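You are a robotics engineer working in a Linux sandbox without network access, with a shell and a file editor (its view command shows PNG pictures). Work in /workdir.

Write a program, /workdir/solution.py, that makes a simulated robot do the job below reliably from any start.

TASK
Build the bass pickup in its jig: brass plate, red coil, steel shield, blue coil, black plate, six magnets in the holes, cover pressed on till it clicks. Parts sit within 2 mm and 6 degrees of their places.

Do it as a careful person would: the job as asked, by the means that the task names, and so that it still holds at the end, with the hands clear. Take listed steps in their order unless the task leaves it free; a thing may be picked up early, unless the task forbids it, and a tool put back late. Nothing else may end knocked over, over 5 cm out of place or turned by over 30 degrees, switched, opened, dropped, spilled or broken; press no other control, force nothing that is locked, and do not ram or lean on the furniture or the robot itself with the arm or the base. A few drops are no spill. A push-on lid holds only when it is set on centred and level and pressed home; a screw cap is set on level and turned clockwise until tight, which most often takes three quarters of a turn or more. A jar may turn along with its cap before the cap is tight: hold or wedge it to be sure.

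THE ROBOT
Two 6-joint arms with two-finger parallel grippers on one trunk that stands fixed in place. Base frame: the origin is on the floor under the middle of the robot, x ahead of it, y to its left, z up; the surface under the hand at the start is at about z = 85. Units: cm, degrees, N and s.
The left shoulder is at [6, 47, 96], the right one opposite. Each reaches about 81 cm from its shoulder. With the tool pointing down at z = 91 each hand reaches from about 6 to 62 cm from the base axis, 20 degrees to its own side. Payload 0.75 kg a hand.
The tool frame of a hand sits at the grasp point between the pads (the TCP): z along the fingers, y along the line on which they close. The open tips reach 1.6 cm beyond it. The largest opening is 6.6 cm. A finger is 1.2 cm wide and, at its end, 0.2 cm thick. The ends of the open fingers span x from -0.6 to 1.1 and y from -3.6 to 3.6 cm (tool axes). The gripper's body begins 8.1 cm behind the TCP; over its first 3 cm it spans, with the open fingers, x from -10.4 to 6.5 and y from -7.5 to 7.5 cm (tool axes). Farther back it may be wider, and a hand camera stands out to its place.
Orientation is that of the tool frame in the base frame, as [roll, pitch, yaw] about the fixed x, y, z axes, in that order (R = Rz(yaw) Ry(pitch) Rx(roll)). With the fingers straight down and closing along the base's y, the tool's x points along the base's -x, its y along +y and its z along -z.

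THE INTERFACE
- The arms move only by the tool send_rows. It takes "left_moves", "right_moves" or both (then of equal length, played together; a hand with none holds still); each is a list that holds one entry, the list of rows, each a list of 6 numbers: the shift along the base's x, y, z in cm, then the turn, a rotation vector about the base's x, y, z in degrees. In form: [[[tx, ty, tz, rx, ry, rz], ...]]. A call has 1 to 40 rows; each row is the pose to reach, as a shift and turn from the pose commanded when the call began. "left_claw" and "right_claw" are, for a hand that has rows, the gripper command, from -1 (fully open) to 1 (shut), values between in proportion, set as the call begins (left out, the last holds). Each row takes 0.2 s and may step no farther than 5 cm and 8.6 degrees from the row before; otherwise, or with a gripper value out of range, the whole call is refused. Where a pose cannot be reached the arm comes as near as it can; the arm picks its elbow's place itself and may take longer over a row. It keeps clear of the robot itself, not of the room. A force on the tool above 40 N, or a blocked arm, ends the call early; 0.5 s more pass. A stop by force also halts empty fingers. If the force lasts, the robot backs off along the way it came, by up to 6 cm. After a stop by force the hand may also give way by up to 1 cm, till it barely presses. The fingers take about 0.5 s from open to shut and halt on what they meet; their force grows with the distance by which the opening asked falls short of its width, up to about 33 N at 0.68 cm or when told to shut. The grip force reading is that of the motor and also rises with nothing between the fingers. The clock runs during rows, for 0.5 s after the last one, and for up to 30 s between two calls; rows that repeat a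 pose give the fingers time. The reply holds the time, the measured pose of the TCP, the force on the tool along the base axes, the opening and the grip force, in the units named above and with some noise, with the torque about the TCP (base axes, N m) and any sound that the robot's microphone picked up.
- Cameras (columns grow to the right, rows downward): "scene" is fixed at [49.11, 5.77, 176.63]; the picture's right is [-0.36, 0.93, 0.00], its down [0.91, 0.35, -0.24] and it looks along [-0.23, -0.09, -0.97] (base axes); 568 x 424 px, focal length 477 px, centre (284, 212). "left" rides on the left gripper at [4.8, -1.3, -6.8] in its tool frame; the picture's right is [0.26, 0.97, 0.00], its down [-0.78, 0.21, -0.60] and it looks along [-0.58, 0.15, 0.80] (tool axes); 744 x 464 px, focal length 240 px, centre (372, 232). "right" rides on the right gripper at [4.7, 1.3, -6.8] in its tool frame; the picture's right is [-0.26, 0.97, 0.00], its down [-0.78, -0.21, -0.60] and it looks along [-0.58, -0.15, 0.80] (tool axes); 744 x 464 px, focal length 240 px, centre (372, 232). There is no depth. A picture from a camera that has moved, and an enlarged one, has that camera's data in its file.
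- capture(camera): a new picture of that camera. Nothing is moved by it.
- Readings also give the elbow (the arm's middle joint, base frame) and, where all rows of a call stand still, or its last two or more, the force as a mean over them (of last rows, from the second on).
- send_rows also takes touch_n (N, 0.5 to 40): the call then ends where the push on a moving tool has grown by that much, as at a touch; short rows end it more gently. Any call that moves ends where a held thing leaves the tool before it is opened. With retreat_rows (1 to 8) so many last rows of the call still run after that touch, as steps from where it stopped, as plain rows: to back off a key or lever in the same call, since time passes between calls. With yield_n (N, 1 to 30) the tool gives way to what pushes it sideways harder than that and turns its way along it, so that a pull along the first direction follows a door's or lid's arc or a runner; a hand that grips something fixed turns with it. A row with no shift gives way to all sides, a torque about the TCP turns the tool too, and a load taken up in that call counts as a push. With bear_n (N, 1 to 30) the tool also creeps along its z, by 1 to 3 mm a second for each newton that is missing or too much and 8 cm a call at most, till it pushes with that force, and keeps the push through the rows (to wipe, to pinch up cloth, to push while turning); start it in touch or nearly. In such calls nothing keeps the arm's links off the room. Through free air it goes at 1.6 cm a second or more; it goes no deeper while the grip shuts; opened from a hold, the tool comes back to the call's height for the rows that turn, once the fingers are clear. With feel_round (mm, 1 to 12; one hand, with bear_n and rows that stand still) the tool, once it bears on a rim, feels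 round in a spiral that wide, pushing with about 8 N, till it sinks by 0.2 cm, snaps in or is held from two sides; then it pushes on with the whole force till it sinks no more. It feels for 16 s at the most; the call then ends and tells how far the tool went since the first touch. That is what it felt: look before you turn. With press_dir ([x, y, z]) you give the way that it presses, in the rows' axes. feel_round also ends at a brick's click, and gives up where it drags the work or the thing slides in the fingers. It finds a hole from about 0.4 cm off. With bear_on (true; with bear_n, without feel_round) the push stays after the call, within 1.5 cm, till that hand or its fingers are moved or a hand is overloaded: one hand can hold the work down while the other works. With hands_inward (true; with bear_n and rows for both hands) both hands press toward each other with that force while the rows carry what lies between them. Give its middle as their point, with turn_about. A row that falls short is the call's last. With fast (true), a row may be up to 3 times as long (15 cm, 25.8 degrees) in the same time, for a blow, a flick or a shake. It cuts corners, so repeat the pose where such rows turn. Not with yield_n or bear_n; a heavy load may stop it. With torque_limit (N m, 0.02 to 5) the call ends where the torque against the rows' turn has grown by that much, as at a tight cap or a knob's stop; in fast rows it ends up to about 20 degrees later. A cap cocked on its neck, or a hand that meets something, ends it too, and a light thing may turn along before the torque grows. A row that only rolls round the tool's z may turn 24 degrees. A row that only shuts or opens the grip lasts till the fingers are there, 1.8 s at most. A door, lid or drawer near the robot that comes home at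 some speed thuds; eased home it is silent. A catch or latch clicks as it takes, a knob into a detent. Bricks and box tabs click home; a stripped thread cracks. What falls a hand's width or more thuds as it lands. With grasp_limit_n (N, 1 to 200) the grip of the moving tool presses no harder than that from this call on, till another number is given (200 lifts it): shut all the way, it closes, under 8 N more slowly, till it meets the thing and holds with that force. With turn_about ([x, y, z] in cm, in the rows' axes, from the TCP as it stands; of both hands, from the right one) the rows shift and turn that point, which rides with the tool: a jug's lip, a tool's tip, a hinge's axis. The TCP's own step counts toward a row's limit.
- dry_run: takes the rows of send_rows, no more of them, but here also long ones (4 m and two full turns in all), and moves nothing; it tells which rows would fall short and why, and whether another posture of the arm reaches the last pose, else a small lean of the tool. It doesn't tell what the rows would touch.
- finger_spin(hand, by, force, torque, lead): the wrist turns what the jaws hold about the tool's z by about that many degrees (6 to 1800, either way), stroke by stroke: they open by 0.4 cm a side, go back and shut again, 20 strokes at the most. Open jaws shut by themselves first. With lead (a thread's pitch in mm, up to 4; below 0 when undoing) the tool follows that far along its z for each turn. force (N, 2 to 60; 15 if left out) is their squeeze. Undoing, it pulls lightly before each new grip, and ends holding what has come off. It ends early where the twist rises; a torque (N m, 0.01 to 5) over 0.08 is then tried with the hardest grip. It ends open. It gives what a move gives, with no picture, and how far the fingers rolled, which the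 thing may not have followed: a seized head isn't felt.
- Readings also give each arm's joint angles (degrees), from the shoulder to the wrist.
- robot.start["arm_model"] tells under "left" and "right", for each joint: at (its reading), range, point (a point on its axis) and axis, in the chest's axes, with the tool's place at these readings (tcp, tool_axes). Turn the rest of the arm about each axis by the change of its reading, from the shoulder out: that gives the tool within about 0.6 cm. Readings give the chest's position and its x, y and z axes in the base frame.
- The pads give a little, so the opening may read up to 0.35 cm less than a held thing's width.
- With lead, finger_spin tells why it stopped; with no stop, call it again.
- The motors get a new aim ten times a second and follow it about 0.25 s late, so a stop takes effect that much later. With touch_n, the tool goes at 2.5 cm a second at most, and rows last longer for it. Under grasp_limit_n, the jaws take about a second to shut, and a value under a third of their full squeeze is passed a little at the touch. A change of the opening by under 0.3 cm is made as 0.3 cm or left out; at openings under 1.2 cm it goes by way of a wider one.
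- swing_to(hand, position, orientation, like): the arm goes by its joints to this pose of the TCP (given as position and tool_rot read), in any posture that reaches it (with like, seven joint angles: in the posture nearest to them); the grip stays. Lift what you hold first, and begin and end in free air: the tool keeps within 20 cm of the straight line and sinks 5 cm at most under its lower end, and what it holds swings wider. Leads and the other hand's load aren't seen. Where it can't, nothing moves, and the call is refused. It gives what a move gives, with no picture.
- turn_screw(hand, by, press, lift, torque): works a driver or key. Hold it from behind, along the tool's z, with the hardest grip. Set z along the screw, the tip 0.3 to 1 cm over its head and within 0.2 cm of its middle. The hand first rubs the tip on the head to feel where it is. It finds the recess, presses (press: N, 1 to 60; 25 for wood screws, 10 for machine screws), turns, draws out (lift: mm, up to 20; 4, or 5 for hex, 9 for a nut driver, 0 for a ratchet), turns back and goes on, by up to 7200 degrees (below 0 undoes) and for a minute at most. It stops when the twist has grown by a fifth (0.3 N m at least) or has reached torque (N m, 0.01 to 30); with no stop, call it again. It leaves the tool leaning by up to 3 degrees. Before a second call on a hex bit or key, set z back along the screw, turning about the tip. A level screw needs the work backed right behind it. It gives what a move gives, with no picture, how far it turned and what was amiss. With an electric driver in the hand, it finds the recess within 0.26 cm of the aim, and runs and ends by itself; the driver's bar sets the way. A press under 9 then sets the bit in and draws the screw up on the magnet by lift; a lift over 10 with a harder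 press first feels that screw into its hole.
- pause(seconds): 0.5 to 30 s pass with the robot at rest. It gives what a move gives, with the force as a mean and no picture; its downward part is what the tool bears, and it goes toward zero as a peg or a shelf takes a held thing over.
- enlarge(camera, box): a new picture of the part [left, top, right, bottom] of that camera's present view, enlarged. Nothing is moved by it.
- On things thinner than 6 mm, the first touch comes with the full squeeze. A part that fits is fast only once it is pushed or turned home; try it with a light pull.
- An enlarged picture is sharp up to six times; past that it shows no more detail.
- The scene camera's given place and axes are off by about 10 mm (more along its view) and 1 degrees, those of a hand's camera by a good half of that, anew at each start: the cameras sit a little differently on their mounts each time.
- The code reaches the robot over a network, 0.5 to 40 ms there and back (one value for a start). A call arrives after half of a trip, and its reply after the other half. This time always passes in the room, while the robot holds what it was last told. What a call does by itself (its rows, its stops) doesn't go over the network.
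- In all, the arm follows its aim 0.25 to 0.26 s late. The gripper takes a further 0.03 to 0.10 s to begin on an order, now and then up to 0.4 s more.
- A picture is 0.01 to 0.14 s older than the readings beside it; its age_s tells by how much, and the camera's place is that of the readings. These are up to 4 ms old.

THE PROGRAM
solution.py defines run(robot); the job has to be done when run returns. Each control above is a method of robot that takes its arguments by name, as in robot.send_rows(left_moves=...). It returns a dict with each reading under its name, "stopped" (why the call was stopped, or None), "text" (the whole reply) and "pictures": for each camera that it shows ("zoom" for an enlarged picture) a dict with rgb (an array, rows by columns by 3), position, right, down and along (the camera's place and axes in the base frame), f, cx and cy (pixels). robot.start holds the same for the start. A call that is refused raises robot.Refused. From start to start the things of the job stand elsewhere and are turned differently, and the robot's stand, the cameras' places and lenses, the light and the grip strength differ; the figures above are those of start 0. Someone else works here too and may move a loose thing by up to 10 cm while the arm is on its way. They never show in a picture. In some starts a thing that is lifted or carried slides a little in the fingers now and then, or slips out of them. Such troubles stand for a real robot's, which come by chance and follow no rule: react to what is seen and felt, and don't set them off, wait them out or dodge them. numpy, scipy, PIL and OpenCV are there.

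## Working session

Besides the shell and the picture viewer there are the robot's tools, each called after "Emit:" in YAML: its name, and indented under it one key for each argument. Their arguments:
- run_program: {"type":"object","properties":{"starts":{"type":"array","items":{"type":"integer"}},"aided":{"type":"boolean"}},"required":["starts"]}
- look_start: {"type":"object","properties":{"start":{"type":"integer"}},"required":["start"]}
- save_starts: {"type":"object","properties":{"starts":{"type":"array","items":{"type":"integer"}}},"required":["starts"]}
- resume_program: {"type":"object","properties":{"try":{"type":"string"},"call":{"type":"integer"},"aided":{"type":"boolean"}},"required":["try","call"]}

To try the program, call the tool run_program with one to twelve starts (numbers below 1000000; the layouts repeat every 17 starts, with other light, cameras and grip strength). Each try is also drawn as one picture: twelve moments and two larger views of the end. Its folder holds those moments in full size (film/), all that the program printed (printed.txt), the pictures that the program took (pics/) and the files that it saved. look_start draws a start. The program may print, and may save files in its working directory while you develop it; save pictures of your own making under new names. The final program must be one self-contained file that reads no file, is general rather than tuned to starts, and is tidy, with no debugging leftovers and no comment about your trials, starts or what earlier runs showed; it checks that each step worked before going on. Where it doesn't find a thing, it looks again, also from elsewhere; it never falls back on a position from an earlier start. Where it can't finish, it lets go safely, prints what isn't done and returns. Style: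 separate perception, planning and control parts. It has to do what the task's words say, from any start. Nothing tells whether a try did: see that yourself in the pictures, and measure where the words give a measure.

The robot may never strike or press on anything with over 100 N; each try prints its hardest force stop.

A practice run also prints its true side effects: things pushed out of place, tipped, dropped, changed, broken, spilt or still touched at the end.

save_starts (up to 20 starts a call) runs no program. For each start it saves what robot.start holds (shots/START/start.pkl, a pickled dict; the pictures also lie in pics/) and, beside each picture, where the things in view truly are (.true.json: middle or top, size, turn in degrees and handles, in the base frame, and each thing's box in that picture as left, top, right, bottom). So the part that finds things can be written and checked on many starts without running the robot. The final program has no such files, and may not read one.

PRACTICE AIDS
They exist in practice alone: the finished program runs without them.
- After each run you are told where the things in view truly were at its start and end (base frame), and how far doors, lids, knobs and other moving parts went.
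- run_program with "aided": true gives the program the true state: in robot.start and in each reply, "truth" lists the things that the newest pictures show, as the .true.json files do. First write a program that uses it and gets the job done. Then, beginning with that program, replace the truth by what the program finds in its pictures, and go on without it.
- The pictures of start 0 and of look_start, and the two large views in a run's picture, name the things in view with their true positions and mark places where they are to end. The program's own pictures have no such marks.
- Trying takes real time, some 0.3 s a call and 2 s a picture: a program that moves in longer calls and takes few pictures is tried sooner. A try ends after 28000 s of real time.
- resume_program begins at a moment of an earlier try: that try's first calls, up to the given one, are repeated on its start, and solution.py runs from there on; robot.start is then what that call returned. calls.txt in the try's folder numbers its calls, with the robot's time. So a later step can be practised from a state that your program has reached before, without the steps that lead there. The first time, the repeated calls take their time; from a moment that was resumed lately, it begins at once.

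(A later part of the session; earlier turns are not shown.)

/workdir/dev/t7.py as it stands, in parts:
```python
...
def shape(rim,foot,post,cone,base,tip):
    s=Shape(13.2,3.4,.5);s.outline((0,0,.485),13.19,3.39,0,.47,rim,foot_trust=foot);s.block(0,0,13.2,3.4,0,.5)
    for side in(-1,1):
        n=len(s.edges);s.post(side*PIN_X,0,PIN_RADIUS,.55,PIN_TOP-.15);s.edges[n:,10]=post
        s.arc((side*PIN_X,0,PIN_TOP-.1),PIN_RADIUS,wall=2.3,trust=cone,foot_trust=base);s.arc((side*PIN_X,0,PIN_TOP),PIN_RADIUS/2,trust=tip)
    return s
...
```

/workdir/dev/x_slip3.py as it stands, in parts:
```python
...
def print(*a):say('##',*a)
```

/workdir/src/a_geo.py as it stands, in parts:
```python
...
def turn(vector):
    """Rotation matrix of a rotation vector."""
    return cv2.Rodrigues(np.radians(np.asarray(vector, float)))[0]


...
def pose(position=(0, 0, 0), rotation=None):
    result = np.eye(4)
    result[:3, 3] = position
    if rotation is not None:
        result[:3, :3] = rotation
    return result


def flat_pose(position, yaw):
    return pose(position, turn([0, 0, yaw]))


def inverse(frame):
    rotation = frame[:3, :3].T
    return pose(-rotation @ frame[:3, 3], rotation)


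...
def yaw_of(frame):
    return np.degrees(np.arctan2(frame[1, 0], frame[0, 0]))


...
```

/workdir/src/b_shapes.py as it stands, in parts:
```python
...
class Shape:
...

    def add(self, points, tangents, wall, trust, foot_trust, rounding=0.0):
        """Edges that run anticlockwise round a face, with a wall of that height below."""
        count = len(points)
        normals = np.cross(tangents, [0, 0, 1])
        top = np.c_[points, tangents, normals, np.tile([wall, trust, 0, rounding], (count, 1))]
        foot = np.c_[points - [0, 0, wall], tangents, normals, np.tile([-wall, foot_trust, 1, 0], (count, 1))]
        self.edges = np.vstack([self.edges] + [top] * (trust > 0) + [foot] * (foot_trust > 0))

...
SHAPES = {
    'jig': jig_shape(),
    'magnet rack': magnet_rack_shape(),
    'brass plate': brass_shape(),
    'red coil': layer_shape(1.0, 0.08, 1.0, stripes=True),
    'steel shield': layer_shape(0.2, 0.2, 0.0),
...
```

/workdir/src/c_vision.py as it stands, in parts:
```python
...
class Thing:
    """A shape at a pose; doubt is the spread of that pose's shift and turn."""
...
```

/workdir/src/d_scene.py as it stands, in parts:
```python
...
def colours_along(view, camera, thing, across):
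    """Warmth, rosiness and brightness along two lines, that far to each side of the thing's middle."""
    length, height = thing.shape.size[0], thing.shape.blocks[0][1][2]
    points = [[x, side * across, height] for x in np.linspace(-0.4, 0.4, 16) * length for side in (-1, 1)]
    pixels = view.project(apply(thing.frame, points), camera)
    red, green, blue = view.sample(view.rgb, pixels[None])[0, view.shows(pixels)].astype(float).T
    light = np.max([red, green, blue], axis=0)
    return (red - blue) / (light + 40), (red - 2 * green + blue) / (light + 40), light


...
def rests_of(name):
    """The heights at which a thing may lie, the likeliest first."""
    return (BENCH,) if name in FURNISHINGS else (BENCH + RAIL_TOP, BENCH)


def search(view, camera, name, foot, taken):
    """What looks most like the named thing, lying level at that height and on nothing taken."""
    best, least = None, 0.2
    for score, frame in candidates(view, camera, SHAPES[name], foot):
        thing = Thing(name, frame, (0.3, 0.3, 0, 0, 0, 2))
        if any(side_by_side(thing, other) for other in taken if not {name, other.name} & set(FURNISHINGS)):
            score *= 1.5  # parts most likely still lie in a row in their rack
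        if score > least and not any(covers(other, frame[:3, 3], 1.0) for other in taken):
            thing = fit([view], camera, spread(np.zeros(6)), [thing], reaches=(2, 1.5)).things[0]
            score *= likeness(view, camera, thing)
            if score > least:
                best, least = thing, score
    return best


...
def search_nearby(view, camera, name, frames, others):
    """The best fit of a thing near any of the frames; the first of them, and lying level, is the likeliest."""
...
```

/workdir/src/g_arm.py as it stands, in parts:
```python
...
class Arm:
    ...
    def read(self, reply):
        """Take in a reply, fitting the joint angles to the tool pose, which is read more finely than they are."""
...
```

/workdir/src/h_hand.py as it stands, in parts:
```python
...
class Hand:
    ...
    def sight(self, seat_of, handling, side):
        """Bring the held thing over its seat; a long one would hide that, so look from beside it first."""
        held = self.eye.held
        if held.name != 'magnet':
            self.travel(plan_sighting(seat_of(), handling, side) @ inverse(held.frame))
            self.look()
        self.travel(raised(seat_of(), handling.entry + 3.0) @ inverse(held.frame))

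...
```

```bash
cd /workdir && cat src/c_vision.py
```

```text
# ======================================================================================
# Perception, part 1: fitting modelled edges to pictures.
# ======================================================================================

SPACING = 2.5     # pixels between the places at which an edge is measured
EDGE_NOISE = 1.5  # pixels; generous, since neighbouring measurements err alike
# Doubts of the pose of a thing on the bench: the spread of its shift and turn, in the base's axes.
AT_REST = np.array([0.05, 0.05, 0.03, 0.2, 0.2, 0.25])
RELEASED = np.array([0.1, 0.1, 0.2, 1.2, 1.2, 0.5])
ROUGH = np.array([0.5, 0.5, 0, 0, 0, 2.5])
ASTRAY = np.array([0.5, 0.5, 0.6, 3.0, 3.0, 3.0])
FALLEN = np.array([0.6, 0.6, 0.7, 9.0, 9.0, 4.0])


class Thing:
    """A shape at a pose; doubt is the spread of that pose's shift and turn."""

    def __init__(self, name, frame, doubt=(0, 0, 0, 0, 0, 0), shape=None):
        self.name = name
        self.shape = shape or SHAPES[name]
        self.frame = frame
        self.doubt = np.array(doubt, float)
        self.loose = False  # whether it may turn out to be farther off than that
        self.seen = 0.0     # length of its edges in view at the last fit, in pixels
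        self.support = 0.0  # share of that length which the picture bore out
        self.tried = []     # where the fingertips have set out to take it

    @property
    def shown(self):
        """A magnet mirrors its surroundings, so that less of its outline stands out."""
        return self.seen > 30 and self.support > (0.4 if self.name == 'magnet' else 0.5)

    def take_over(self, found):
        self.frame, self.seen, self.support = found.frame, found.seen, found.support
        self.doubt = np.minimum(self.doubt, np.maximum(found.doubt, AT_REST))


def edge_contrast(rgb):
    """Squared contrast at each pixel, with the edge's direction as a doubled angle."""
    smooth = cv2.GaussianBlur(rgb.astype(np.float32), (0, 0), 0.8)
    scale = 1 / (8 * (40 + 0.4 * cv2.GaussianBlur(smooth.mean(axis=2), (0, 0), 3)))[..., None]
    across = cv2.Sobel(smooth, cv2.CV_32F, 1, 0) * scale
    down = cv2.Sobel(smooth, cv2.CV_32F, 0, 1) * scale
    return np.dstack([(across ** 2 - down ** 2).sum(axis=2), 2 * (across * down).sum(axis=2)])


def edge_field(contrast, blur):
    """Edge directions, all of about equal strength, spread over that many pixels."""
    strength = np.linalg.norm(contrast, axis=2, keepdims=True)
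    return cv2.GaussianBlur(contrast / (strength + 0.06 ** 2), (0, 0), blur)


class View:
    """One picture, ready for the search for edges."""

    def __init__(self, picture):
        axes = np.array([picture['right'], picture['down'], picture['along']], float).T
        self.camera = pose(picture['position'], Rotation.from_matrix(axes).as_matrix())
        self.focal = float(picture['f'])
        self.centre = np.array([picture['cx'], picture['cy']], float)
        self.rgb = np.asarray(picture['rgb'], np.uint8)
        self.size = np.array(self.rgb.shape[1::-1])
        self.free = np.ones(self.rgb.shape[:2], np.uint8)
        self.contrast = edge_contrast(self.rgb)
        self.fields = {}

    def pixels(self, local):
        return self.centre + self.focal * local[..., :2] / np.maximum(local[..., 2:], 0.05)

    def project(self, points, camera):
        return self.pixels(apply(inverse(camera), points))

    def sample(self, image, pixels):
        grid = (pixels - 0.5).astype(np.float32)
        return cv2.remap(image, grid[..., 0], grid[..., 1], cv2.INTER_LINEAR, borderMode=cv2.BORDER_CONSTANT)

    def shows(self, pixels, margin=3):
        inside = np.all((pixels > margin) & (pixels < self.size - margin), axis=-1)
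        cells = np.clip(pixels, 0, self.size - 1).astype(int)
        return inside & (self.free[cells[..., 1], cells[..., 0]] > 0)

    def blank(self, corners, camera):
        """Leave out what lies behind the solid with these corners."""
        pixels = np.clip(self.project(corners, camera), -5000, 5000)
        cv2.fillPoly(self.free, [cv2.convexHull(pixels.astype(np.int32))], 0)
        self.fields = {}

    def field(self, blur):
        if blur not in self.fields:
            self.fields[blur] = edge_field(self.contrast * self.free[..., None], blur)
        return self.fields[blur]

    def nearest_edges(self, pixels, normals, reach):
        """Offset along each normal to the likeliest edge, and how clear that edge is."""
        steps = np.arange(-np.ceil(reach) - 1, np.ceil(reach) + 1.1, 0.5 if reach < 4 else 1.0)
        contrast = self.sample(self.contrast, pixels[:, None] + steps[:, None] * normals[:, None])
        strength = np.sqrt(np.maximum(0, np.einsum('nsk,nk->ns', contrast, doubled(normals))))
        before, here, after = strength[:, :-2], strength[:, 1:-1], strength[:, 2:]
        clear = np.where((here >= before) & (here > after), here ** 2 / (here ** 2 + 0.05 ** 2), 0)
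        best = np.argmax(clear * np.sqrt(here) * np.exp(-0.5 * (steps[1:-1] / (0.6 * reach)) ** 2), axis=1)
        rows = np.arange(len(pixels))
        before, here, after = before[rows, best], here[rows, best], after[rows, best]
        between = np.clip(0.5 * (after - before) / (2 * here - before - after + 1e-9), -0.5, 0.5)
        return steps[best + 1] + between * (steps[1] - steps[0]), clear[rows, best]


def doubled(normals):
    return np.stack([normals[..., 0] ** 2 - normals[..., 1] ** 2, 2 * normals[..., 0] * normals[..., 1]], axis=-1)


def hidden(points, eye, thing, margin):
    """Whether the thing's blocks, grown by the margin, stand between the eye and each point."""
    if not thing.shape.blocks:
        return np.zeros(len(points), bool)
    inward = inverse(thing.frame)
    start = apply(inward, eye)
    rays = apply(inward, points) - start
    blocks = np.array(thing.shape.blocks) + np.outer([-1, 1], [margin, margin, -0.02]) - start
    cuts = blocks[None] / np.where(np.abs(rays) < 1e-9, 1e-9, rays)[:, None, None]
    enter, leave = cuts.min(axis=2).max(axis=2), cuts.max(axis=2).min(axis=2)
    return np.any((enter < leave) & (enter < 1) & (leave > 0), axis=1)


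def image_normals(view, camera, points, tangents):
    """Pixels of the points, the edges' normals there and the pixels that one sample spans."""
    pixels = view.project(points, camera)
    along = view.project(points + SAMPLE * tangents, camera) - pixels
    span = np.linalg.norm(along, axis=1) + 1e-9
    return pixels, along[:, ::-1] * [1, -1] / span[:, None], span


def visible_edges(view, camera, thing, others):
    """Points, tangents and weights of the thing's edges that can be told apart in the view."""
    eye = apply(inverse(thing.frame), camera[:3, 3])
    edges = thing.shape.edges.copy()
    sideways = np.cross(edges[:, 3:6], eye - edges[:, :3])
    edges[:, :3] += edges[:, 12:] * sideways / (np.linalg.norm(sideways, axis=1, keepdims=True) + 1e-9)
    local_camera = inverse(thing.frame) @ camera
    pixels, normals, span = image_normals(view, local_camera, edges[:, :3], edges[:, 3:6])
    wall = np.abs(np.sum(normals * (view.project(edges[:, :3] - np.outer(edges[:, 9], [0, 0, 1]), local_camera)
                                    - pixels), axis=1))
    facing = np.sum(edges[:, 6:9] * (eye - edges[:, :3]), axis=1) > 0
    usable = np.where(edges[:, 11] > 0, facing & ((wall > 3.5) | (edges[:, 10] >= 1)),
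                      ~facing | (wall < 0.7) | (wall > 3.5))
    usable &= view.shows(pixels) & (apply(inverse(local_camera), edges[:, :3])[:, 2] > 1)
    chosen = np.flatnonzero(usable)
    travelled = np.cumsum(np.minimum(span[chosen], SPACING)) // SPACING
    edges = edges[chosen[np.diff(travelled, prepend=0) > 0]]
    points = apply(thing.frame, edges[:, :3])
    shown = ~hidden(points, camera[:3, 3], thing, -0.15)
    for other in others:
        if other is not thing:
            shown &= ~hidden(points, camera[:3, 3], other, 0.08)
    return edges[shown, :3], edges[shown, 3:6], edges[shown, 10]


def pixel_slopes(view, camera, points, normals):
    """How far each point's pixel goes along its normal when the point is shifted."""
    local = apply(inverse(camera), points)
    slope = np.c_[normals, -np.sum(normals * local[:, :2], axis=1) / local[:, 2]] * view.focal / local[:, 2:]
    return slope @ camera[:3, :3].T


def measure(view, camera, frame, edges, reach):
    """Pixel offsets of the edges, their weights, and the offsets' change with a shift of each point."""
    points, tangents = apply(frame, edges[0]), edges[1] @ frame[:3, :3].T
    pixels, normals, _ = image_normals(view, camera, points, tangents)
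    offsets, clear = view.nearest_edges(pixels, normals, reach)
    return points, offsets, clear * edges[2], pixel_slopes(view, camera, points, normals)


def voting_weights(tangents, trust):
    """The edges' weights in judging a match; the few crosswise ones alone show a lengthwise shift."""
    across, along = (trust * tangents[:, axis] ** 2 for axis in (1, 0))
    return trust + across * np.clip(along.sum() / (across.sum() + 4) - 1, 0, 4)


def motion_slopes(points, slope, centre):
    """Change of each pixel offset with a shift of the points and their turn about the centre."""
    return np.c_[slope, np.radians(np.cross(points - centre, slope))]


def spread(doubt):
    return np.diag(np.maximum(doubt, 1e-4) ** 2)


@dataclass
class Fit:
    """A camera and things as a picture shows them."""
    camera: np.ndarray
    covariance: np.ndarray
    things: list

    @property
    def seen(self):
        return sum(thing.seen for thing in self.things)

    @property
    def support(self):
        return sum(thing.seen * thing.support for thing in self.things) / max(1.0, self.seen)


def fit(views, camera, covariance, things, blockers=(), reaches=(4, 3, 2, 1.5), start=None):
    """Adjust a camera and copies of the things, within their doubts, till the edges match the views.

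    The views share the camera. Start is a first guess for the camera and each thing.
    """
    priors = [camera] + [thing.frame for thing in things]
    frames = list(start or priors)
    things = [copy.copy(thing) for thing in things]
    stiffness = block_diag(np.linalg.inv(covariance), *(np.linalg.inv(spread(thing.doubt)) for thing in things))
    for index, reach in enumerate(reaches):
        for thing, frame in zip(things, frames[1:]):
            thing.frame, thing.seen, thing.support = frame, 0.0, 0.0
        if index in (0, len(reaches) - 2):
            sights = [(number, view, visible_edges(view, frames[0], thing, things + list(blockers)))
                      for number, thing in enumerate(things) for view in views]
            sights = [sight for sight in sights if len(sight[2][0])]
        if not sights:
            return Fit(camera, covariance, things)
        measured = []
        for number, view, edges in sights:
            points, offsets, weights, slope = measure(view, frames[0], frames[number + 1], edges, reach)
            rows = np.zeros((len(points), len(stiffness)))
            rows[:, :6] = -motion_slopes(points, slope, frames[0][:3, 3])
            rows[:, 6 * number + 6:6 * number + 12] = motion_slopes(points, slope, frames[number + 1][:3, 3])
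            owners = np.full(len(points), number)
            measured.append((rows, offsets, weights, edges[2], voting_weights(*edges[1:]), owners))
        rows, offsets, weights, trust, votes, owners = map(np.concatenate, zip(*measured))
        pull = stiffness @ np.concatenate([difference(prior, frame) for prior, frame in zip(priors, frames)])
        step = np.zeros(len(stiffness))
        for width in (0.7, 0.45, 0.3):
            robust = weights / (1 + ((offsets - rows @ step) / (width * reach)) ** 2) ** 2 / EDGE_NOISE ** 2
            information = rows.T @ (rows * robust[:, None]) + stiffness
            step = np.linalg.solve(information, rows.T @ (robust * offsets) + pull)
        frames = [moved(frame, part) for frame, part in zip(frames, step.reshape(-1, 6))]
    agreed = votes * weights / trust * (np.abs(offsets - rows @ step) < 1.0)
    posterior = np.linalg.inv(information)
    for number, thing in enumerate(things):
        thing.frame = frames[number + 1]
        thing.seen = SPACING * trust[owners == number].sum()
        thing.support = agreed[owners == number].sum() / max(votes[owners == number].sum(), 1.0)
        thing.doubt = np.sqrt(np.diag(posterior))[6 * number + 6:6 * number + 12]
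    return Fit(frames[0], posterior[:6, :6], things)


def motions_about(centre, steps):
    motions = np.tile(np.eye(4), (len(steps), 1, 1))
    motions[:, :3, :3] = Rotation.from_rotvec(steps[:, 3:], degrees=True).as_matrix()
    motions[:, :3, 3] = centre + steps[:, :3] - motions[:, :3, :3] @ centre
    return motions


def lattice(counts):
    """All integer vectors within the ellipsoid of these half axes."""
    axes = [np.arange(-int(count), int(count) + 1) for count in counts]
    grid = np.stack(np.meshgrid(*axes, indexing='ij'), axis=-1).reshape(-1, len(counts))
    return grid[np.sum((grid / np.maximum(counts, 1e-9)) ** 2, axis=1) <= 1.2]


def likely_motions(view, camera, things, blockers, centre, covariance, count=3):
    """The rigid motions of all the things together, about the centre, that best match the view.

    The motions that the covariance allows are tried coarsely on blurred edges, the best ever more finely.
    """
    sights = [(thing, visible_edges(view, camera, thing, list(things) + list(blockers))) for thing in things]
    points = np.vstack([apply(thing.frame, edges[0]) for thing, edges in sights])
    tangents = np.vstack([edges[1] @ thing.frame[:3, :3].T for thing, edges in sights])
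    trust = np.concatenate([voting_weights(*edges[1:]) for _, edges in sights])
    if len(points) < 10:
        return []
    points, tangents, trust = (part[::1 + len(points) // 260] for part in (points, tangents, trust))
    normals = image_normals(view, camera, points, tangents)[1]
    directions = doubled(normals) * trust[:, None]
    root = np.linalg.cholesky(covariance)
    slopes = motion_slopes(points, pixel_slopes(view, camera, points, normals), centre) @ root
    _, pixel_spread, axes = np.linalg.svd(slopes / np.sqrt(len(points)), full_matrices=False)
    pixel_spread += 1e-6
    per_pixel = axes @ root.T / pixel_spread[:, None]
    pitch = 2.0
    while np.prod(2 * np.floor(3 * pixel_spread / pitch) + 1) > 250000:
        pitch *= 1.15
    trials = lattice(3 * pixel_spread / pitch) * pitch
    while True:
        field, scores = view.field(0.6 * pitch), []
        for batch in np.array_split(trials, 1 + len(trials) // 2000):
            local = inverse(camera) @ motions_about(centre, batch @ per_pixel)
            landing = view.pixels(points @ local[:, :3, :3].transpose(0, 2, 1) + local[:, None, :3, 3])
            scores.append(np.einsum('mnk,nk->m', view.sample(field, landing), directions))
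        scores = np.concatenate(scores) * np.exp(-0.01 * np.sum((trials / pixel_spread) ** 2, axis=1))
        best = []
        while len(best) < (count if pitch <= 2 else 10 * count) and scores.max() > -np.inf:
            best.append(trials[np.argmax(scores)])
            scores[np.linalg.norm(trials - best[-1], axis=1) < 1.5 * pitch] = -np.inf
        if pitch <= 2:
            return list(motions_about(centre, np.array(best) @ per_pixel))
        pitch = max(2.0, pitch / 1.8)
        trials = np.vstack(np.array(best)[:, None] + lattice(1.6 * (3 * pixel_spread > pitch)) * pitch)


def place_camera(views, camera, covariance, things, blockers=()):
    """The best fit of a camera whose pose may be far off."""
    motions = likely_motions(views[-1], camera, things, blockers, camera[:3, 3], covariance)
    starts = [[inverse(motion) @ camera] + [thing.frame for thing in things] for motion in motions] + [None]
    return max((fit(views, camera, covariance, things, blockers, start=start) for start in starts),
               key=lambda result: result.support)


def place_thing(view, camera, thing, blockers=()):
    """The best fit of a thing whose pose may be far off, seen by a camera whose pose is known."""
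    motions = likely_motions(view, camera, [thing], blockers, thing.frame[:3, 3], spread(thing.doubt))
    starts = [[camera, motion @ thing.frame] for motion in motions] + [None]
    return max((fit([view], camera, spread(np.zeros(6)), [thing], blockers, start=start) for start in starts),
               key=lambda result: result.support).things[0]
```

```bash
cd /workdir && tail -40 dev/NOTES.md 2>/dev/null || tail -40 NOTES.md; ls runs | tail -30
```

```text
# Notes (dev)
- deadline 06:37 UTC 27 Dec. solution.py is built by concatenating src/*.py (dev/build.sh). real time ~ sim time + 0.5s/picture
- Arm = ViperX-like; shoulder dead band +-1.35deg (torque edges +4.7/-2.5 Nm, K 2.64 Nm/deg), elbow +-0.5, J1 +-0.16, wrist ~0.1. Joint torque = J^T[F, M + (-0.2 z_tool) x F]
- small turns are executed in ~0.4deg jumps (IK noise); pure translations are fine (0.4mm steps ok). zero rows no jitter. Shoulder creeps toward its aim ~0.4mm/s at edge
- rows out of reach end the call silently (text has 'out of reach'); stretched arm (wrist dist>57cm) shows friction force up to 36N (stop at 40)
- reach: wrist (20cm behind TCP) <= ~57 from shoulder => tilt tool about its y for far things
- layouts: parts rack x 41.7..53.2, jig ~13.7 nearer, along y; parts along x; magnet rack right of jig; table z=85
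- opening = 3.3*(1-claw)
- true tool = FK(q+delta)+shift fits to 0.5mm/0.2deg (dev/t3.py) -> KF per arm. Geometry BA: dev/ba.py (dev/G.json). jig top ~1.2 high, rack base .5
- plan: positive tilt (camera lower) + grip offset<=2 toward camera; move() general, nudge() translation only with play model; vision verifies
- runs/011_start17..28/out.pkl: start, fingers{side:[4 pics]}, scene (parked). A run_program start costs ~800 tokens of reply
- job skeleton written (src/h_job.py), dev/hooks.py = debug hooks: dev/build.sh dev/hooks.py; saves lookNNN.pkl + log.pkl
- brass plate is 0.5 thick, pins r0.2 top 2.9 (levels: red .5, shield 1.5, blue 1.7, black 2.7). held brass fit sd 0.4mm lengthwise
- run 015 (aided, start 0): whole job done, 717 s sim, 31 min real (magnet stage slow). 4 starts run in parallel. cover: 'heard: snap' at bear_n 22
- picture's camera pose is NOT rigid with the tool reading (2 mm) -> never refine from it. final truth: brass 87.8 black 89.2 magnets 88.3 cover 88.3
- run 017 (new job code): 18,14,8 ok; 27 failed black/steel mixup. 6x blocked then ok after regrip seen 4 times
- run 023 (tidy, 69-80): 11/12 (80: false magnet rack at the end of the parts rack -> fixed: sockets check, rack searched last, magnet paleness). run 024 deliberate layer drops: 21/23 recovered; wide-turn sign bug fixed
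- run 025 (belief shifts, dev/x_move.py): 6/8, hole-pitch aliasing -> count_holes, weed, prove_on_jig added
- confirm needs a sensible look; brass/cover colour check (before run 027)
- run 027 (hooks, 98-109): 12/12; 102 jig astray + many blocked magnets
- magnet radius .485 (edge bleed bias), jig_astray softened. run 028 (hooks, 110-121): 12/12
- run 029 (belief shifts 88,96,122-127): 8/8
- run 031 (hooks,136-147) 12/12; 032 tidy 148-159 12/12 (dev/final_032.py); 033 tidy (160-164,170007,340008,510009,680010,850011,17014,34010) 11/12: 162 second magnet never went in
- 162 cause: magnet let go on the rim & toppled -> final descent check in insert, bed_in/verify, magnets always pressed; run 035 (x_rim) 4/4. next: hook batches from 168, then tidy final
033_start340008
033_start34010
033_start510009
033_start680010
033_start850011
034_start162
035_start162
035_start165
035_start166
035_start167
036_start168
036_start169
036_start170
036_start171
036_start172
036_start173
036_start174
036_start175
036_start176
036_start177
036_start178
036_start179
037_start128
037_start129
037_start130
037_start131
037_start132
037_start135
037_start172
037_start178
```

```bash
cd /workdir && for d in runs/037_*; do echo "#### $d"; grep -E "^DROP|^FAILED|^##|grip room|== drag_clear|== hunt" $d/trace.txt | cut -c1-190 | awk '/^DROP/{buf=$0; next} {buf=buf"\n"$0} /^FAILED/{print buf; buf=""}'; done
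```

```text
#### runs/037_start128
DROP blue coil 1.0468129805628978 [38.24 13.03 92.96] [([39.5, 11.9, 85.5], [85.0, 86.0], -90.0, 0)]
## Trying again, as dropped blue coil.
== drag_clear blue coil c272 t=477
## Trying again, as the blue coil is not where it was.
  grip room 0.8 back -0.0 hind 0.27 lean 0 [39.56 19.34 85.  ] [([39.6, 18.0, 85.5], -90.0, 0)]
## Trying again, as the fingers do not get down beside the blue coil.
== drag_clear blue coil c306 t=586
## Trying again, as the blue coil is not where it was.
  grip room 0.8 back -0.0 hind 0.28 lean 0 [39.6  19.33 85.  ] [([39.6, 18.0, 85.5], -90.0, 0)]
## Trying again, as the fingers do not get down beside the blue coil.
== drag_clear blue coil c341 t=672
## Trying again, as the blue coil is not where it was.
FAILED blue coil
#### runs/037_start129
DROP blue coil 0.6149888839991042 [47.84  2.89 92.94] [([47.4, 2.8, 86.5], [85.0, 88.1], -67.0, 16)]
## Trying again, as dropped blue coil.
  grip room 1.6 back 1.5 hind 0.00 lean 10 [47.92  3.32 85.52] [([47.4, 2.8, 86.5], -67.0, 16)]
## Trying again, as the blue coil is not where it was.
  grip room 1.6 back 1.5 hind 0.00 lean 10 [47.96  3.35 85.48] [([47.4, 2.8, 86.5], -67.0, 16)]
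## Trying again, as the blue coil is not where it was.
  grip room 1.6 back 1.5 hind 0.00 lean 11 [47.82  3.27 85.7 ] [([47.4, 2.8, 86.5], -67.0, 16)]
## Trying again, as the blue coil is not where it was.
  grip room 1.6 back 1.5 hind 0.00 lean 8 [47.57  3.18 85.86] [([47.4, 2.8, 86.5], -67.0, 16)]
## Trying again, as the blue coil is not where it was.
  grip room 1.6 back 1.5 hind 0.00 lean 8 [47.56  3.19 85.88] [([47.4, 2.8, 86.5], -67.0, 16)]
## Trying again, as the blue coil is not where it was.
FAILED blue coil
#### runs/037_start130
DROP red coil 0.9117419610565032 [36.6   3.41 92.24] [([34.2, 5.4, 86.1], [85.0, 87.3], 90.0, 32)]
## Trying again, as dropped red coil.
== hunt   c167 t=406
  grip room 1.6 back 1.5 hind 0.00 lean 33 [36.    3.48 85.84] [([34.2, 5.4, 86.1], 90.0, 32)]
## Trying again, as the fingers do not get down beside the red coil.
  grip room 0.8 back 3.0 hind 0.10 lean 33 [36.01  3.48 85.76] [([34.2, 5.4, 86.1], 90.0, 32)]
## Trying again, as the fingers do not get down beside the red coil.
  grip room 0.8 back -0.0 hind 0.21 lean 33 [36.    3.47 85.77] [([34.2, 5.4, 86.1], 90.0, 32)]
## Trying again, as the fingers do not get down beside the red coil.
== drag_clear red coil c218 t=507
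## Trying again, as the red coil is not where it was.
== hunt   c250 t=596
## Trying again, as the red coil is not to be found.
FAILED red coil
#### runs/037_start131
DROP red coil 0.6411504836430766 [35.67  2.07 92.8 ] [([35.4, 3.0, 86.4], [85.0, 87.8], 67.0, 19)]
## Trying again, as dropped red coil.
  grip room 1.6 back 1.5 hind 0.00 lean 2 [33.65  2.26 86.38] [([35.4, 3.0, 86.4], 67.0, 19)]
## Trying again, as the fingers missed the red coil.
  grip room 0.8 back -0.0 hind 0.10 lean 7 [33.95  2.19 85.68] [([35.4, 3.0, 86.4], 67.0, 19)]
## Trying again, as the red coil is not where it was.
== hunt   c203 t=555
## Trying again, as the red coil is not to be found.
== hunt   c229 t=653
## Trying again, as the red coil is not to be found.
== hunt   c255 t=753
## Trying again, as the red coil is not to be found.
FAILED red coil
DROP steel shield 0.5019239172740593 [36.98 -2.59 92.36] [([38.3, -1.9, 86.4], [85.8, 87.0], 45.0, 6)]
## Trying again, as dropped steel shield.
  grip room 1.6 back 1.5 hind 0.00 lean 0 [36.99 -2.65 86.3 ] [([38.3, -1.9, 86.4], 45.0, 6)]
## Trying again, as the fingers missed the steel shield.
  grip room 0.8 back 3.0 hind 0.10 lean 5 [36.88 -2.61 86.43] [([38.3, -1.9, 86.4], 45.0, 6)]
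## Trying again, as the steel shield is not where it was.
  grip room 1.6 back 1.5 hind 0.00 lean 0 [35.17 -0.59 86.3 ] [([36.7, 0.2, 86.0], 52.0, 11)]
## Trying again, as the fingers do not get down beside the steel shield.
  grip room 0.8 back 3.0 hind 0.10 lean 9 [35.36 -0.57 86.11] [([36.7, 0.2, 86.0], 52.0, 11)]
## Trying again, as the left hand cannot get there.
## Trying again, as the left hand cannot get there.
FAILED steel shield
#### runs/037_start132
#### runs/037_start135
#### runs/037_start172
DROP steel shield 0.9067130765077738 [33.75 -0.01 92.65] [([34.4, -0.3, 85.5], [85.0, 86.0], 88.0, 14)]
## Trying again, as dropped steel shield.
== drag_clear steel shield c178 t=332
## Trying again, as the steel shield is not where it was.
== hunt   c212 t=440
  grip room 0.8 back 3.0 hind 0.00 lean 16 [34.22 12.74 85.59] [([34.8, 12.5, 85.5], 90.0, 19)]
## Trying again, as the fingers missed the steel shield.
== drag_clear steel shield c226 t=497
## Trying again, as the steel shield is not where it was.
  grip room 0.8 back 3.0 hind 0.00 lean 3 [33.45 12.75 85.82] [([34.1, 12.7, 85.4], 91.0, 14)]
## Trying again, as the fingers missed the steel shield.
== drag_clear steel shield c258 t=580
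## Trying again, as the steel shield is not where it was.
FAILED steel shield
#### runs/037_start178
DROP brass plate 0.8359475665695955 [40.19  8.6  93.16] [([39.7, 10.2, 86.8], [85.0, 88.6], -91.0, 12)]
## Trying again, as dropped brass plate.
== drag_clear brass plate c50 t=102
## Trying again, as the brass plate is not where it was.
== hunt   c83 t=214
== drag_clear brass plate c85 t=249
## Trying again, as the brass plate is not where it was.
== hunt   c117 t=345
== drag_clear brass plate c119 t=380
## Trying again, as the brass plate is not where it was.
== hunt   c151 t=483
== drag_clear brass plate c153 t=518
## Trying again, as the brass plate is not where it was.
== hunt   c186 t=618
  grip room 0.8 back 2.0 hind 0.28 lean 13 [39.87 14.17 85.35] [([39.8, 16.3, 86.8], -91.0, 12)]
## Trying again, as the fingers do not get down beside the brass plate.
FAILED brass plate
DROP red coil 0.9322131396578344 [38.77  3.27 92.15] [([41.3, 4.7, 86.5], [85.0, 88.0], 73.0, 151)]
## Trying again, as dropped red coil.
  grip room 1.6 back 1.5 hind 0.00 lean 0 [40.59  2.58 86.3 ] [([41.3, 4.7, 86.5], 73.0, 151)]
## Trying again, as the red coil is not where it was.
  grip room 1.6 back 1.5 hind 0.00 lean 0 [40.59  2.58 86.3 ] [([41.3, 4.7, 86.5], 73.0, 151)]
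## Trying again, as the red coil is not where it was.
  grip room 1.6 back 1.5 hind 0.00 lean 0 [40.58  2.59 86.3 ] [([41.3, 4.7, 86.5], 73.0, 151)]
## Trying again, as the red coil is not where it was.
  grip room 1.6 back 1.5 hind 0.00 lean 0 [40.57  2.58 86.3 ] [([41.3, 4.7, 86.5], 73.0, 151)]
## Trying again, as the red coil is not where it was.
  grip room 1.6 back 1.5 hind 0.00 lean 0 [40.57  2.59 86.3 ] [([41.3, 4.7, 86.5], 73.0, 151)]
## Trying again, as the red coil is not where it was.
FAILED red coil
DROP steel shield 0.9441020685310182 [38.82  2.91 92.34] [([39.1, 5.0, 87.0], [86.0, 87.9], 70.0, 13)]
## Trying again, as dropped steel shield.
== drag_clear steel shield c321 t=987
## Trying again, as the steel shield is not where it was.
  grip room 0.8 back 1.5 hind 0.20 lean 9 [39.6  11.9  85.85] [([39.8, 13.9, 86.1], 78.0, 11)]
## Trying again, as the left hand cannot get there.
## Trying again, as the left hand cannot get there.
## Trying again, as the left hand cannot get there.
## Trying again, as the left hand cannot get there.
FAILED steel shield
```

```bash
cd /workdir && grep -n -B14 -A3 "cannot get there" runs/037_start131/trace.txt | cut -c1-220 | head -60; echo ......; grep -n -B14 -A3 "cannot get there" runs/037_start178/trace.txt | cut -c1-220 | head -50; grep -l "cannot get there" runs/*/trace.txt runs/*/printed.txt
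```

```text
231-## Trying again, as the fingers do not get down beside the steel shield.
232-  grip room 0.8 back 3.0 hind 0.10 lean 9 [35.36 -0.57 86.11] [([36.7, 0.2, 86.0], 52.0, 11)]
233-== take steel shield left tilt 0 c334 t=932
234-  L95 c336 l ok=1 d=[ 0.02 -0.03  0.07  0.28 -0.12  0.03] jig:472/74 ste:592/81 bra:343/55 moved [ 0.19 -0.2   0.01 -0.26 -0.36  4.94]
235-  settle 0.25 n=1 [ 0.08  0.08 -0.11  0.29  0.34  0.19] 
236-  L96 c339 l ok=1 d=[ 0.01  0.04 -0.05 -0.08 -0.07 -0.06] jig:247/72 ste:725/75 moved [ 0.01  0.02  0.01 -0.1   0.42 -0.26]
237-  settle 0.1 n=1 [ 0.03 -0.02 -0.03  0.2   0.8  -0.03] 
238-  sink 0.8 n=0 [ 0.03 -0.03  0.02  0.2   0.8  -0.03] 
239-  sink 0.2 n=2 [ 0.02 -0.1   0.11 -0.19  0.51 -0.28] 
240-  sink 0.15 n=0 [ 0.02 -0.1   0.11 -0.19  0.51 -0.28] 
241-  shut: opening 2.58 force 32.5
242-== insert   c344 t=946
243-== put_back c344 t=946
244-  L97 c346 l ok=1 d=[-0.13  0.01 -0.05 -0.3   0.04 -0.06] jig:386/95 held 672/69 [-0.07 -0.07  0.1  -0.28 -1.3  -0.62]
245:## Trying again, as the left hand cannot get there.
246-== put_back c347 t=957
247-  L98 c349 l ok=1 d=[-0.    0.02 -0.   -0.1  -0.05  0.02] jig:295/95 held 677/71 [-0.01 -0.01  0.   -0.28  0.01  0.  ]
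248:## Trying again, as the left hand cannot get there.
249-FAILED steel shield
250-== put_back c349 t=959
251-  L99 c351 l ok=1 d=[-0.04  0.01  0.02 -0.04  0.04  0.  ] jig:259/94 held 677/71 [-0.    0.    0.   -0.1   0.01  0.02]
252:## Giving up, as the left hand cannot get there. Not done: blue coil, black plate, magnet, magnet, magnet, magnet, magnet, magnet, cover, pressing the cover home.
253-== put_back c351 t=962
254-  L100 c353 l ok=1 d=[-0.01 -0.    0.01 -0.14 -0.02 -0.03] jig:247/96 held 677/76 [-0.   -0.01 -0.   -0.15  0.01 -0.01]
255:## The hand is not clear yet, as the left hand cannot get there.
256-  sink n=1 [-0.02  0.04 -6.96 -0.31 17.8   0.45] B
257:## The hand is not clear yet, as the left hand cannot get there.
258:## The hand is not clear yet, as the left hand cannot get there.
......
247-  stock jig[34.3  6.9 85. ] cov[48.  18.2 86.3] blu[48.5 12.6 86.3] bla[48.5 -2.2 86.3] mag[ 33.6 -10.2  85. ] bra[39.8 14.1 85.4] red[40.6  2.5 86.3] ste[39.6 11.9 85.9] [np.float64(0.32), np.float64(1.57)]
248-  grip room 0.8 back 1.5 hind 0.20 lean 9 [39.6  11.9  85.85] [([39.8, 13.9, 86.1], 78.0, 11)]
249-== take steel shield left tilt 0 c342 t=1072
250-  L100 c344 l ok=1 d=[-0.01 -0.   -0.02  0.27  0.   -0.2 ] jig:653/84 bra:256/14 red:1037/16 ste:665/91 moved [-0.08 -0.13  0.29  0.2   1.49 -0.36]
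251-  settle 0.25 n=1 [ 0.01  0.07  0.19 -0.02  0.15 -0.33] 
252-  L101 c347 l ok=1 d=[ 0.02 -0.01  0.    0.16  0.07 -0.05] jig:679/84 bra:327/21 red:1000/16 ste:810/81 moved [-0.   -0.01 -0.03 -0.03  0.27 -0.01]
253-  settle 0.1 n=1 [ 0.06 -0.02  0.02 -0.32  0.31 -0.36] 
254-  sink 0.8 n=0 [ 0.07 -0.02  0.07 -0.32  0.31 -0.36] 
255-  sink 0.2 n=2 [-0.01  0.08 -0.02 -0.23  0.39 -0.41] 
256-  sink 0.15 n=0 [-0.01  0.08 -0.02 -0.23  0.39 -0.41] 
257-  shut: opening 2.58 force 32.3
258-== insert   c352 t=1090
259-== put_back c352 t=1090
260-  L102 c354 l ok=1 d=[-0.11 -0.07  0.12 -0.55  0.09 -0.17] jig:390/98 bra:434/21 red:1377/19 held 955/78 [-0.    0.02  0.04 -0.35 -0.07 -0.48]
261:## Trying again, as the left hand cannot get there.
262-== put_back c354 t=1095
263-  L103 c356 l ok=1 d=[-0.04 -0.02  0.03 -0.16  0.05 -0.06] jig:373/98 bra:449/15 red:1717/13 held 957/72 [ 0.    0.    0.01 -0.14 -0.01 -0.01]
264:## Trying again, as the left hand cannot get there.
265-== put_back c356 t=1101
266-  L104 c358 l ok=1 d=[-0.   -0.03  0.02 -0.15 -0.03 -0.03] jig:335/98 bra:489/17 red:1792/15 held 955/77 [-0.    0.01  0.   -0.2   0.03  0.01]
267:## Trying again, as the left hand cannot get there.
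268-== put_back c358 t=1106
269-  L105 c360 l ok=1 d=[-0.02  0.01  0.02 -0.08 -0.02  0.05] jig:308/98 bra:516/11 red:1835/13 held 955/79 [ 0.    0.   -0.   -0.14  0.04  0.02]
270:## Trying again, as the left hand cannot get there.
271-FAILED steel shield
272-== put_back c360 t=1112
273:## Giving up, as the left hand cannot get there. Not done: blue coil, black plate, magnet, magnet, magnet, magnet, magnet, magnet, cover, pressing the cover home.
274-== put_back c360 t=1112
275:## The hand is not clear yet, as the left hand cannot get there.
276-  sink n=8 [-0.1   0.02 -1.99 -0.91 23.31  0.3 ] B
runs/020_start54/trace.txt
runs/024_start83/trace.txt
runs/037_start131/trace.txt
runs/037_start178/trace.txt
runs/020_start54/printed.txt
runs/024_start83/printed.txt
```

```bash
cd /workdir && timeout 500 python dev/t44.py runs/037_* 2>&1 | cut -c1-120
```

```text
128 24 red c true 3 | now 3 0.85 | fallen 4 0.82 2.6s | rolls 2 0.86 4.5s
128 37 steel true 3 | now 2 0.89 | fallen 2 0.90 1.5s | rolls 5 0.90 1.9s
129 11 brass true 12 | now 13 0.82 | fallen 13 0.83 2.0s | rolls 13 0.83 2.8s
129 24 red c true 10 | now 2 0.74 | fallen 7 0.77 1.8s | rolls 5 0.76 2.4s
129 37 steel true 3 | now 2 0.84 | fallen 3 0.84 1.1s | rolls 6 0.89 1.4s
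129 50 blue  true 16 | now 12 0.69 | fallen 13 0.69 2.1s | rolls 13 0.70 2.6s
130 24 brass true 7 | now 7 0.82 | fallen 7 0.81 0.9s | rolls 7 0.85 2.9s
130 45 red c true 32 | now 33 0.94 | fallen 32 0.95 1.4s | rolls 32 0.94 2.2s
130 69 steel true 7 | now 6 0.96 | fallen 7 0.97 1.7s | rolls 8 0.97 2.4s
130 77 steel true 7 | now 7 0.98 | fallen 8 0.98 2.3s | rolls 7 0.99 3.2s
131 30 brass true 12 | now 13 0.78 | fallen 13 0.78 1.6s | rolls 13 0.77 3.1s
131 43 red c true 19 | now 4 0.68 | fallen 18 0.73 1.9s | rolls 19 0.74 2.1s
131 46 red c true 83 | now 7 0.21 | fallen 8 0.32 1.4s | rolls 16 0.30 1.9s
131 86 steel true 6 | now 4 0.92 | fallen 5 0.91 0.9s | rolls 5 0.92 1.5s
131 88 steel true 11 | now 5 0.27 | fallen 11 0.38 1.1s | rolls 20 0.35 1.1s
131 95 steel true 12 | now 9 0.81 | fallen 11 0.83 1.4s | rolls 16 0.82 1.0s
132 16 brass true 14 | now 6 0.53 | fallen 10 0.56 1.6s | rolls 15 0.82 3.1s
132 30 red c true 8 | now 1 0.77 | fallen 5 0.80 0.7s | rolls 15 0.77 0.9s
132 45 steel true 7 | now 6 0.94 | fallen 8 0.95 1.2s | rolls 8 0.95 1.1s
135 18 brass true 17 | now 17 0.74 | fallen 17 0.70 0.5s | rolls 17 0.79 1.0s
135 72 blue  true 17 | now 8 0.84 | fallen 15 0.84 1.1s | rolls 14 0.86 1.5s
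172 14 brass true 8 | now 6 0.64 | fallen 8 0.77 1.4s | rolls 8 0.80 4.5s
172 52 steel true 19 | now 16 0.88 | fallen 17 0.87 1.3s | rolls 22 0.87 1.2s
172 59 steel true 14 | now 3 0.77 | fallen 11 0.84 1.1s | rolls 15 0.85 1.3s
178 59 brass true 12 | now 13 0.80 | fallen 13 0.70 1.4s | rolls 12 0.77 3.5s
178 67 red c true 29 | now 0 0.40 | fallen 15 0.48 2.1s | rolls 28 0.84 3.4s
178 100 steel true 11 | now 10 0.89 | fallen 12 0.89 1.3s | rolls 11 0.89 2.0s
```

```bash
cd /workdir && cp -r src src_bak37 && python - <<'EOF'
import re
def sub(path, old, new):
    s=open(path).read(); assert s.count(old)==1,(path,old,s.count(old)); open(path,'w').write(s.replace(old,new))

sub('src/d_scene.py','''def search(view, camera, name, foot, taken):''','''def other_poses(thing, fallen):
    """How else a part may lie at its place: at another height or, after a fall, rolled to either side."""
    if thing.name == 'magnet':
        return []
    top = pose([0, 0, thing.shape.top])
    level = [flat_pose([*thing.frame[:2, 3], rest], yaw_of(thing.frame)) for rest in rests_of(thing.name)
             if abs(rest - thing.frame[2, 3]) > 0.2]
    rolled = [thing.frame @ top @ pose(rotation=turn([roll, 0, 0])) @ inverse(top) for roll in (-20, -10, 10, 20)]
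    return level + rolled * fallen


def search(view, camera, name, foot, taken):''')
sub('src/d_scene.py','thing.shape.size[0], thing.shape.blocks[0][1][2]','thing.shape.size[0], thing.shape.top')
sub('src/b_shapes.py','''    def add(self, points,''','''    @property
    def top(self):
        return self.size[2]

    def add(self, points,''')
EOF
grep -n "blocks\[0\]\[1\]\[2\]" src/*.py; python - <<'EOF'
import glob
exec(''.join(open(f).read() for f in sorted(glob.glob('/workdir/src/*.py'))))
for n,s in SHAPES.items(): print(n,s.size,s.blocks[0][1][2])
EOF
```

```text
src/h_hand.py:105:        clear = max(0.4, thing.shape.blocks[0][1][2] - apply(grip.hold, TIP)[2])
src/i_job.py:118:        grip = list_grips([thing.frame], [(0, 0, thing.shape.blocks[0][1][2])], self.shoulders, magnet)[0]
src/i_job.py:143:        top = flat_pose(apply(thing.frame, [0, 0, thing.shape.blocks[0][1][2]]), yaw_of(thing.frame))
jig [17.   6.4  1.4] 1.4
magnet rack [11.6  6.8  1.4] 1.4
brass plate [13.2  3.4  0.5] 0.5
red coil [12.2  2.7  1. ] 1.0
steel shield [12.2  2.7  0.2] 0.2
blue coil [12.2  2.7  1. ] 1.0
black plate [12.2  2.7  0.2] 0.2
cover [13.   3.4  2.7] 2.7
magnet [0.97 0.97 2.8 ] 2.6999999999999997
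```

```bash
cd /workdir && python - <<'EOF'
def sub(path, old, new):
    s=open(path).read(); assert s.count(old)==1,(path,old,s.count(old)); open(path,'w').write(s.replace(old,new))
sub('src/b_shapes.py','''    @property
    def top(self):
        return self.size[2]

''','')
sub('src/d_scene.py','length, height = thing.shape.size[0], thing.shape.top','length, _, height = thing.shape.size')
sub('src/d_scene.py','top = pose([0, 0, thing.shape.top])','top = pose([0, 0, thing.shape.size[2]])')
sub('src/h_hand.py','thing.shape.blocks[0][1][2]','thing.shape.size[2]')
sub('src/i_job.py','[(0, 0, thing.shape.blocks[0][1][2])]','[(0, 0, thing.shape.size[2])]')
EOF
cat > dev/t45.py <<'EOF'
# offline: search_nearby with rolled guesses
exec(open('dev/t40.py').read().rsplit('if __name__',1)[0])
import re
def lean_of(frame):return np.degrees(np.arccos(np.clip(frame[2,2],-1,1)))
for d in sys.argv[1:]:
    tr=open(d+'/trace.txt').read();last=None
    for m in re.finditer(r'== take (.*?) (left|right) tilt (\d+).*?\n  L(\d+) ',tr):
        L,v,cam=sight(d,int(m[4]));name=m[1]
        T=[t for t in L['truth'] if t['name']==name]
        if not T or not L['focus'] or T[0]['centre']==last:continue
        last=T[0]['centre'];tilt=min(T[0]['tilt'],180-T[0]['tilt'])
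        if tilt<3:continue
        W=[Thing(x,f) for x,f in L['post']];t=W.pop(L['focus'][0])
        a=search_nearby(v,cam,name,[t.frame]+other_poses(t,False),W)
        if a.support>0.8:continue
        t0=time.time()
        b=search_nearby(v,cam,name,[t.frame]+other_poses(t,True),W);t1=time.time()
        print(d[-3:],m[4],name[:5],'true',tilt,'| now %.0f %.2f | rolled %.0f %.2f %.1fs'%(lean_of(a.frame),a.support,lean_of(b.frame),b.support,t1-t0),flush=True)
EOF
head -12 dev/t40.py; timeout 560 python dev/t45.py runs/037_* 2>&1 | cut -c1-120
```

```text
# offline: why is a fallen part not found
exec(open('dev/show.py').read().split("if __name__")[0])
np.set_printoptions(precision=2,suppress=True,linewidth=220)
def sight(d,n):
    L,v=load(d,n);cam=L['tool']@L['mount']
    for h in finger_hulls(L['opening']):v.blank(h,L['mount'])
    return L,v,cam
def desc(t):
    return 'None' if t is None else '%s yaw %.0f roll %.0f pitch %.0f seen %d sup %.2f'%(t.frame[:3,3],yaw_of(t.frame),np.degrees(np.arcsin(t.frame[2,1])),np.degrees(np.arcsin(t.frame[2,0])),t.seen,t.support)
if __name__=='__main__' and sys.argv[1:]:
  d,name=sys.argv[1],sys.argv[2]
  for n in sys.argv[3:]:
129 24 red c true 10 | now 2 0.74 | rolled 2 0.74 10.9s
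129 50 blue  true 16 | now 12 0.69 | rolled 12 0.69 7.7s
131 30 brass true 12 | now 13 0.78 | rolled 13 0.78 9.2s
131 43 red c true 19 | now 4 0.68 | rolled 4 0.68 8.9s
131 46 red c true 83 | now 7 0.21 | rolled 7 0.21 10.7s
131 88 steel true 11 | now 5 0.27 | rolled 5 0.27 2.5s
132 16 brass true 14 | now 6 0.53 | rolled 14 0.82 4.6s
132 30 red c true 8 | now 1 0.77 | rolled 1 0.77 6.4s
135 18 brass true 17 | now 17 0.74 | rolled 17 0.74 2.0s
172 14 brass true 8 | now 6 0.64 | rolled 9 0.77 2.7s
172 59 steel true 14 | now 3 0.77 | rolled 13 0.86 2.8s
178 59 brass true 12 | now 13 0.80 | rolled 13 0.80 2.9s
178 67 red c true 29 | now 0 0.40 | rolled 26 0.82 3.0s
```

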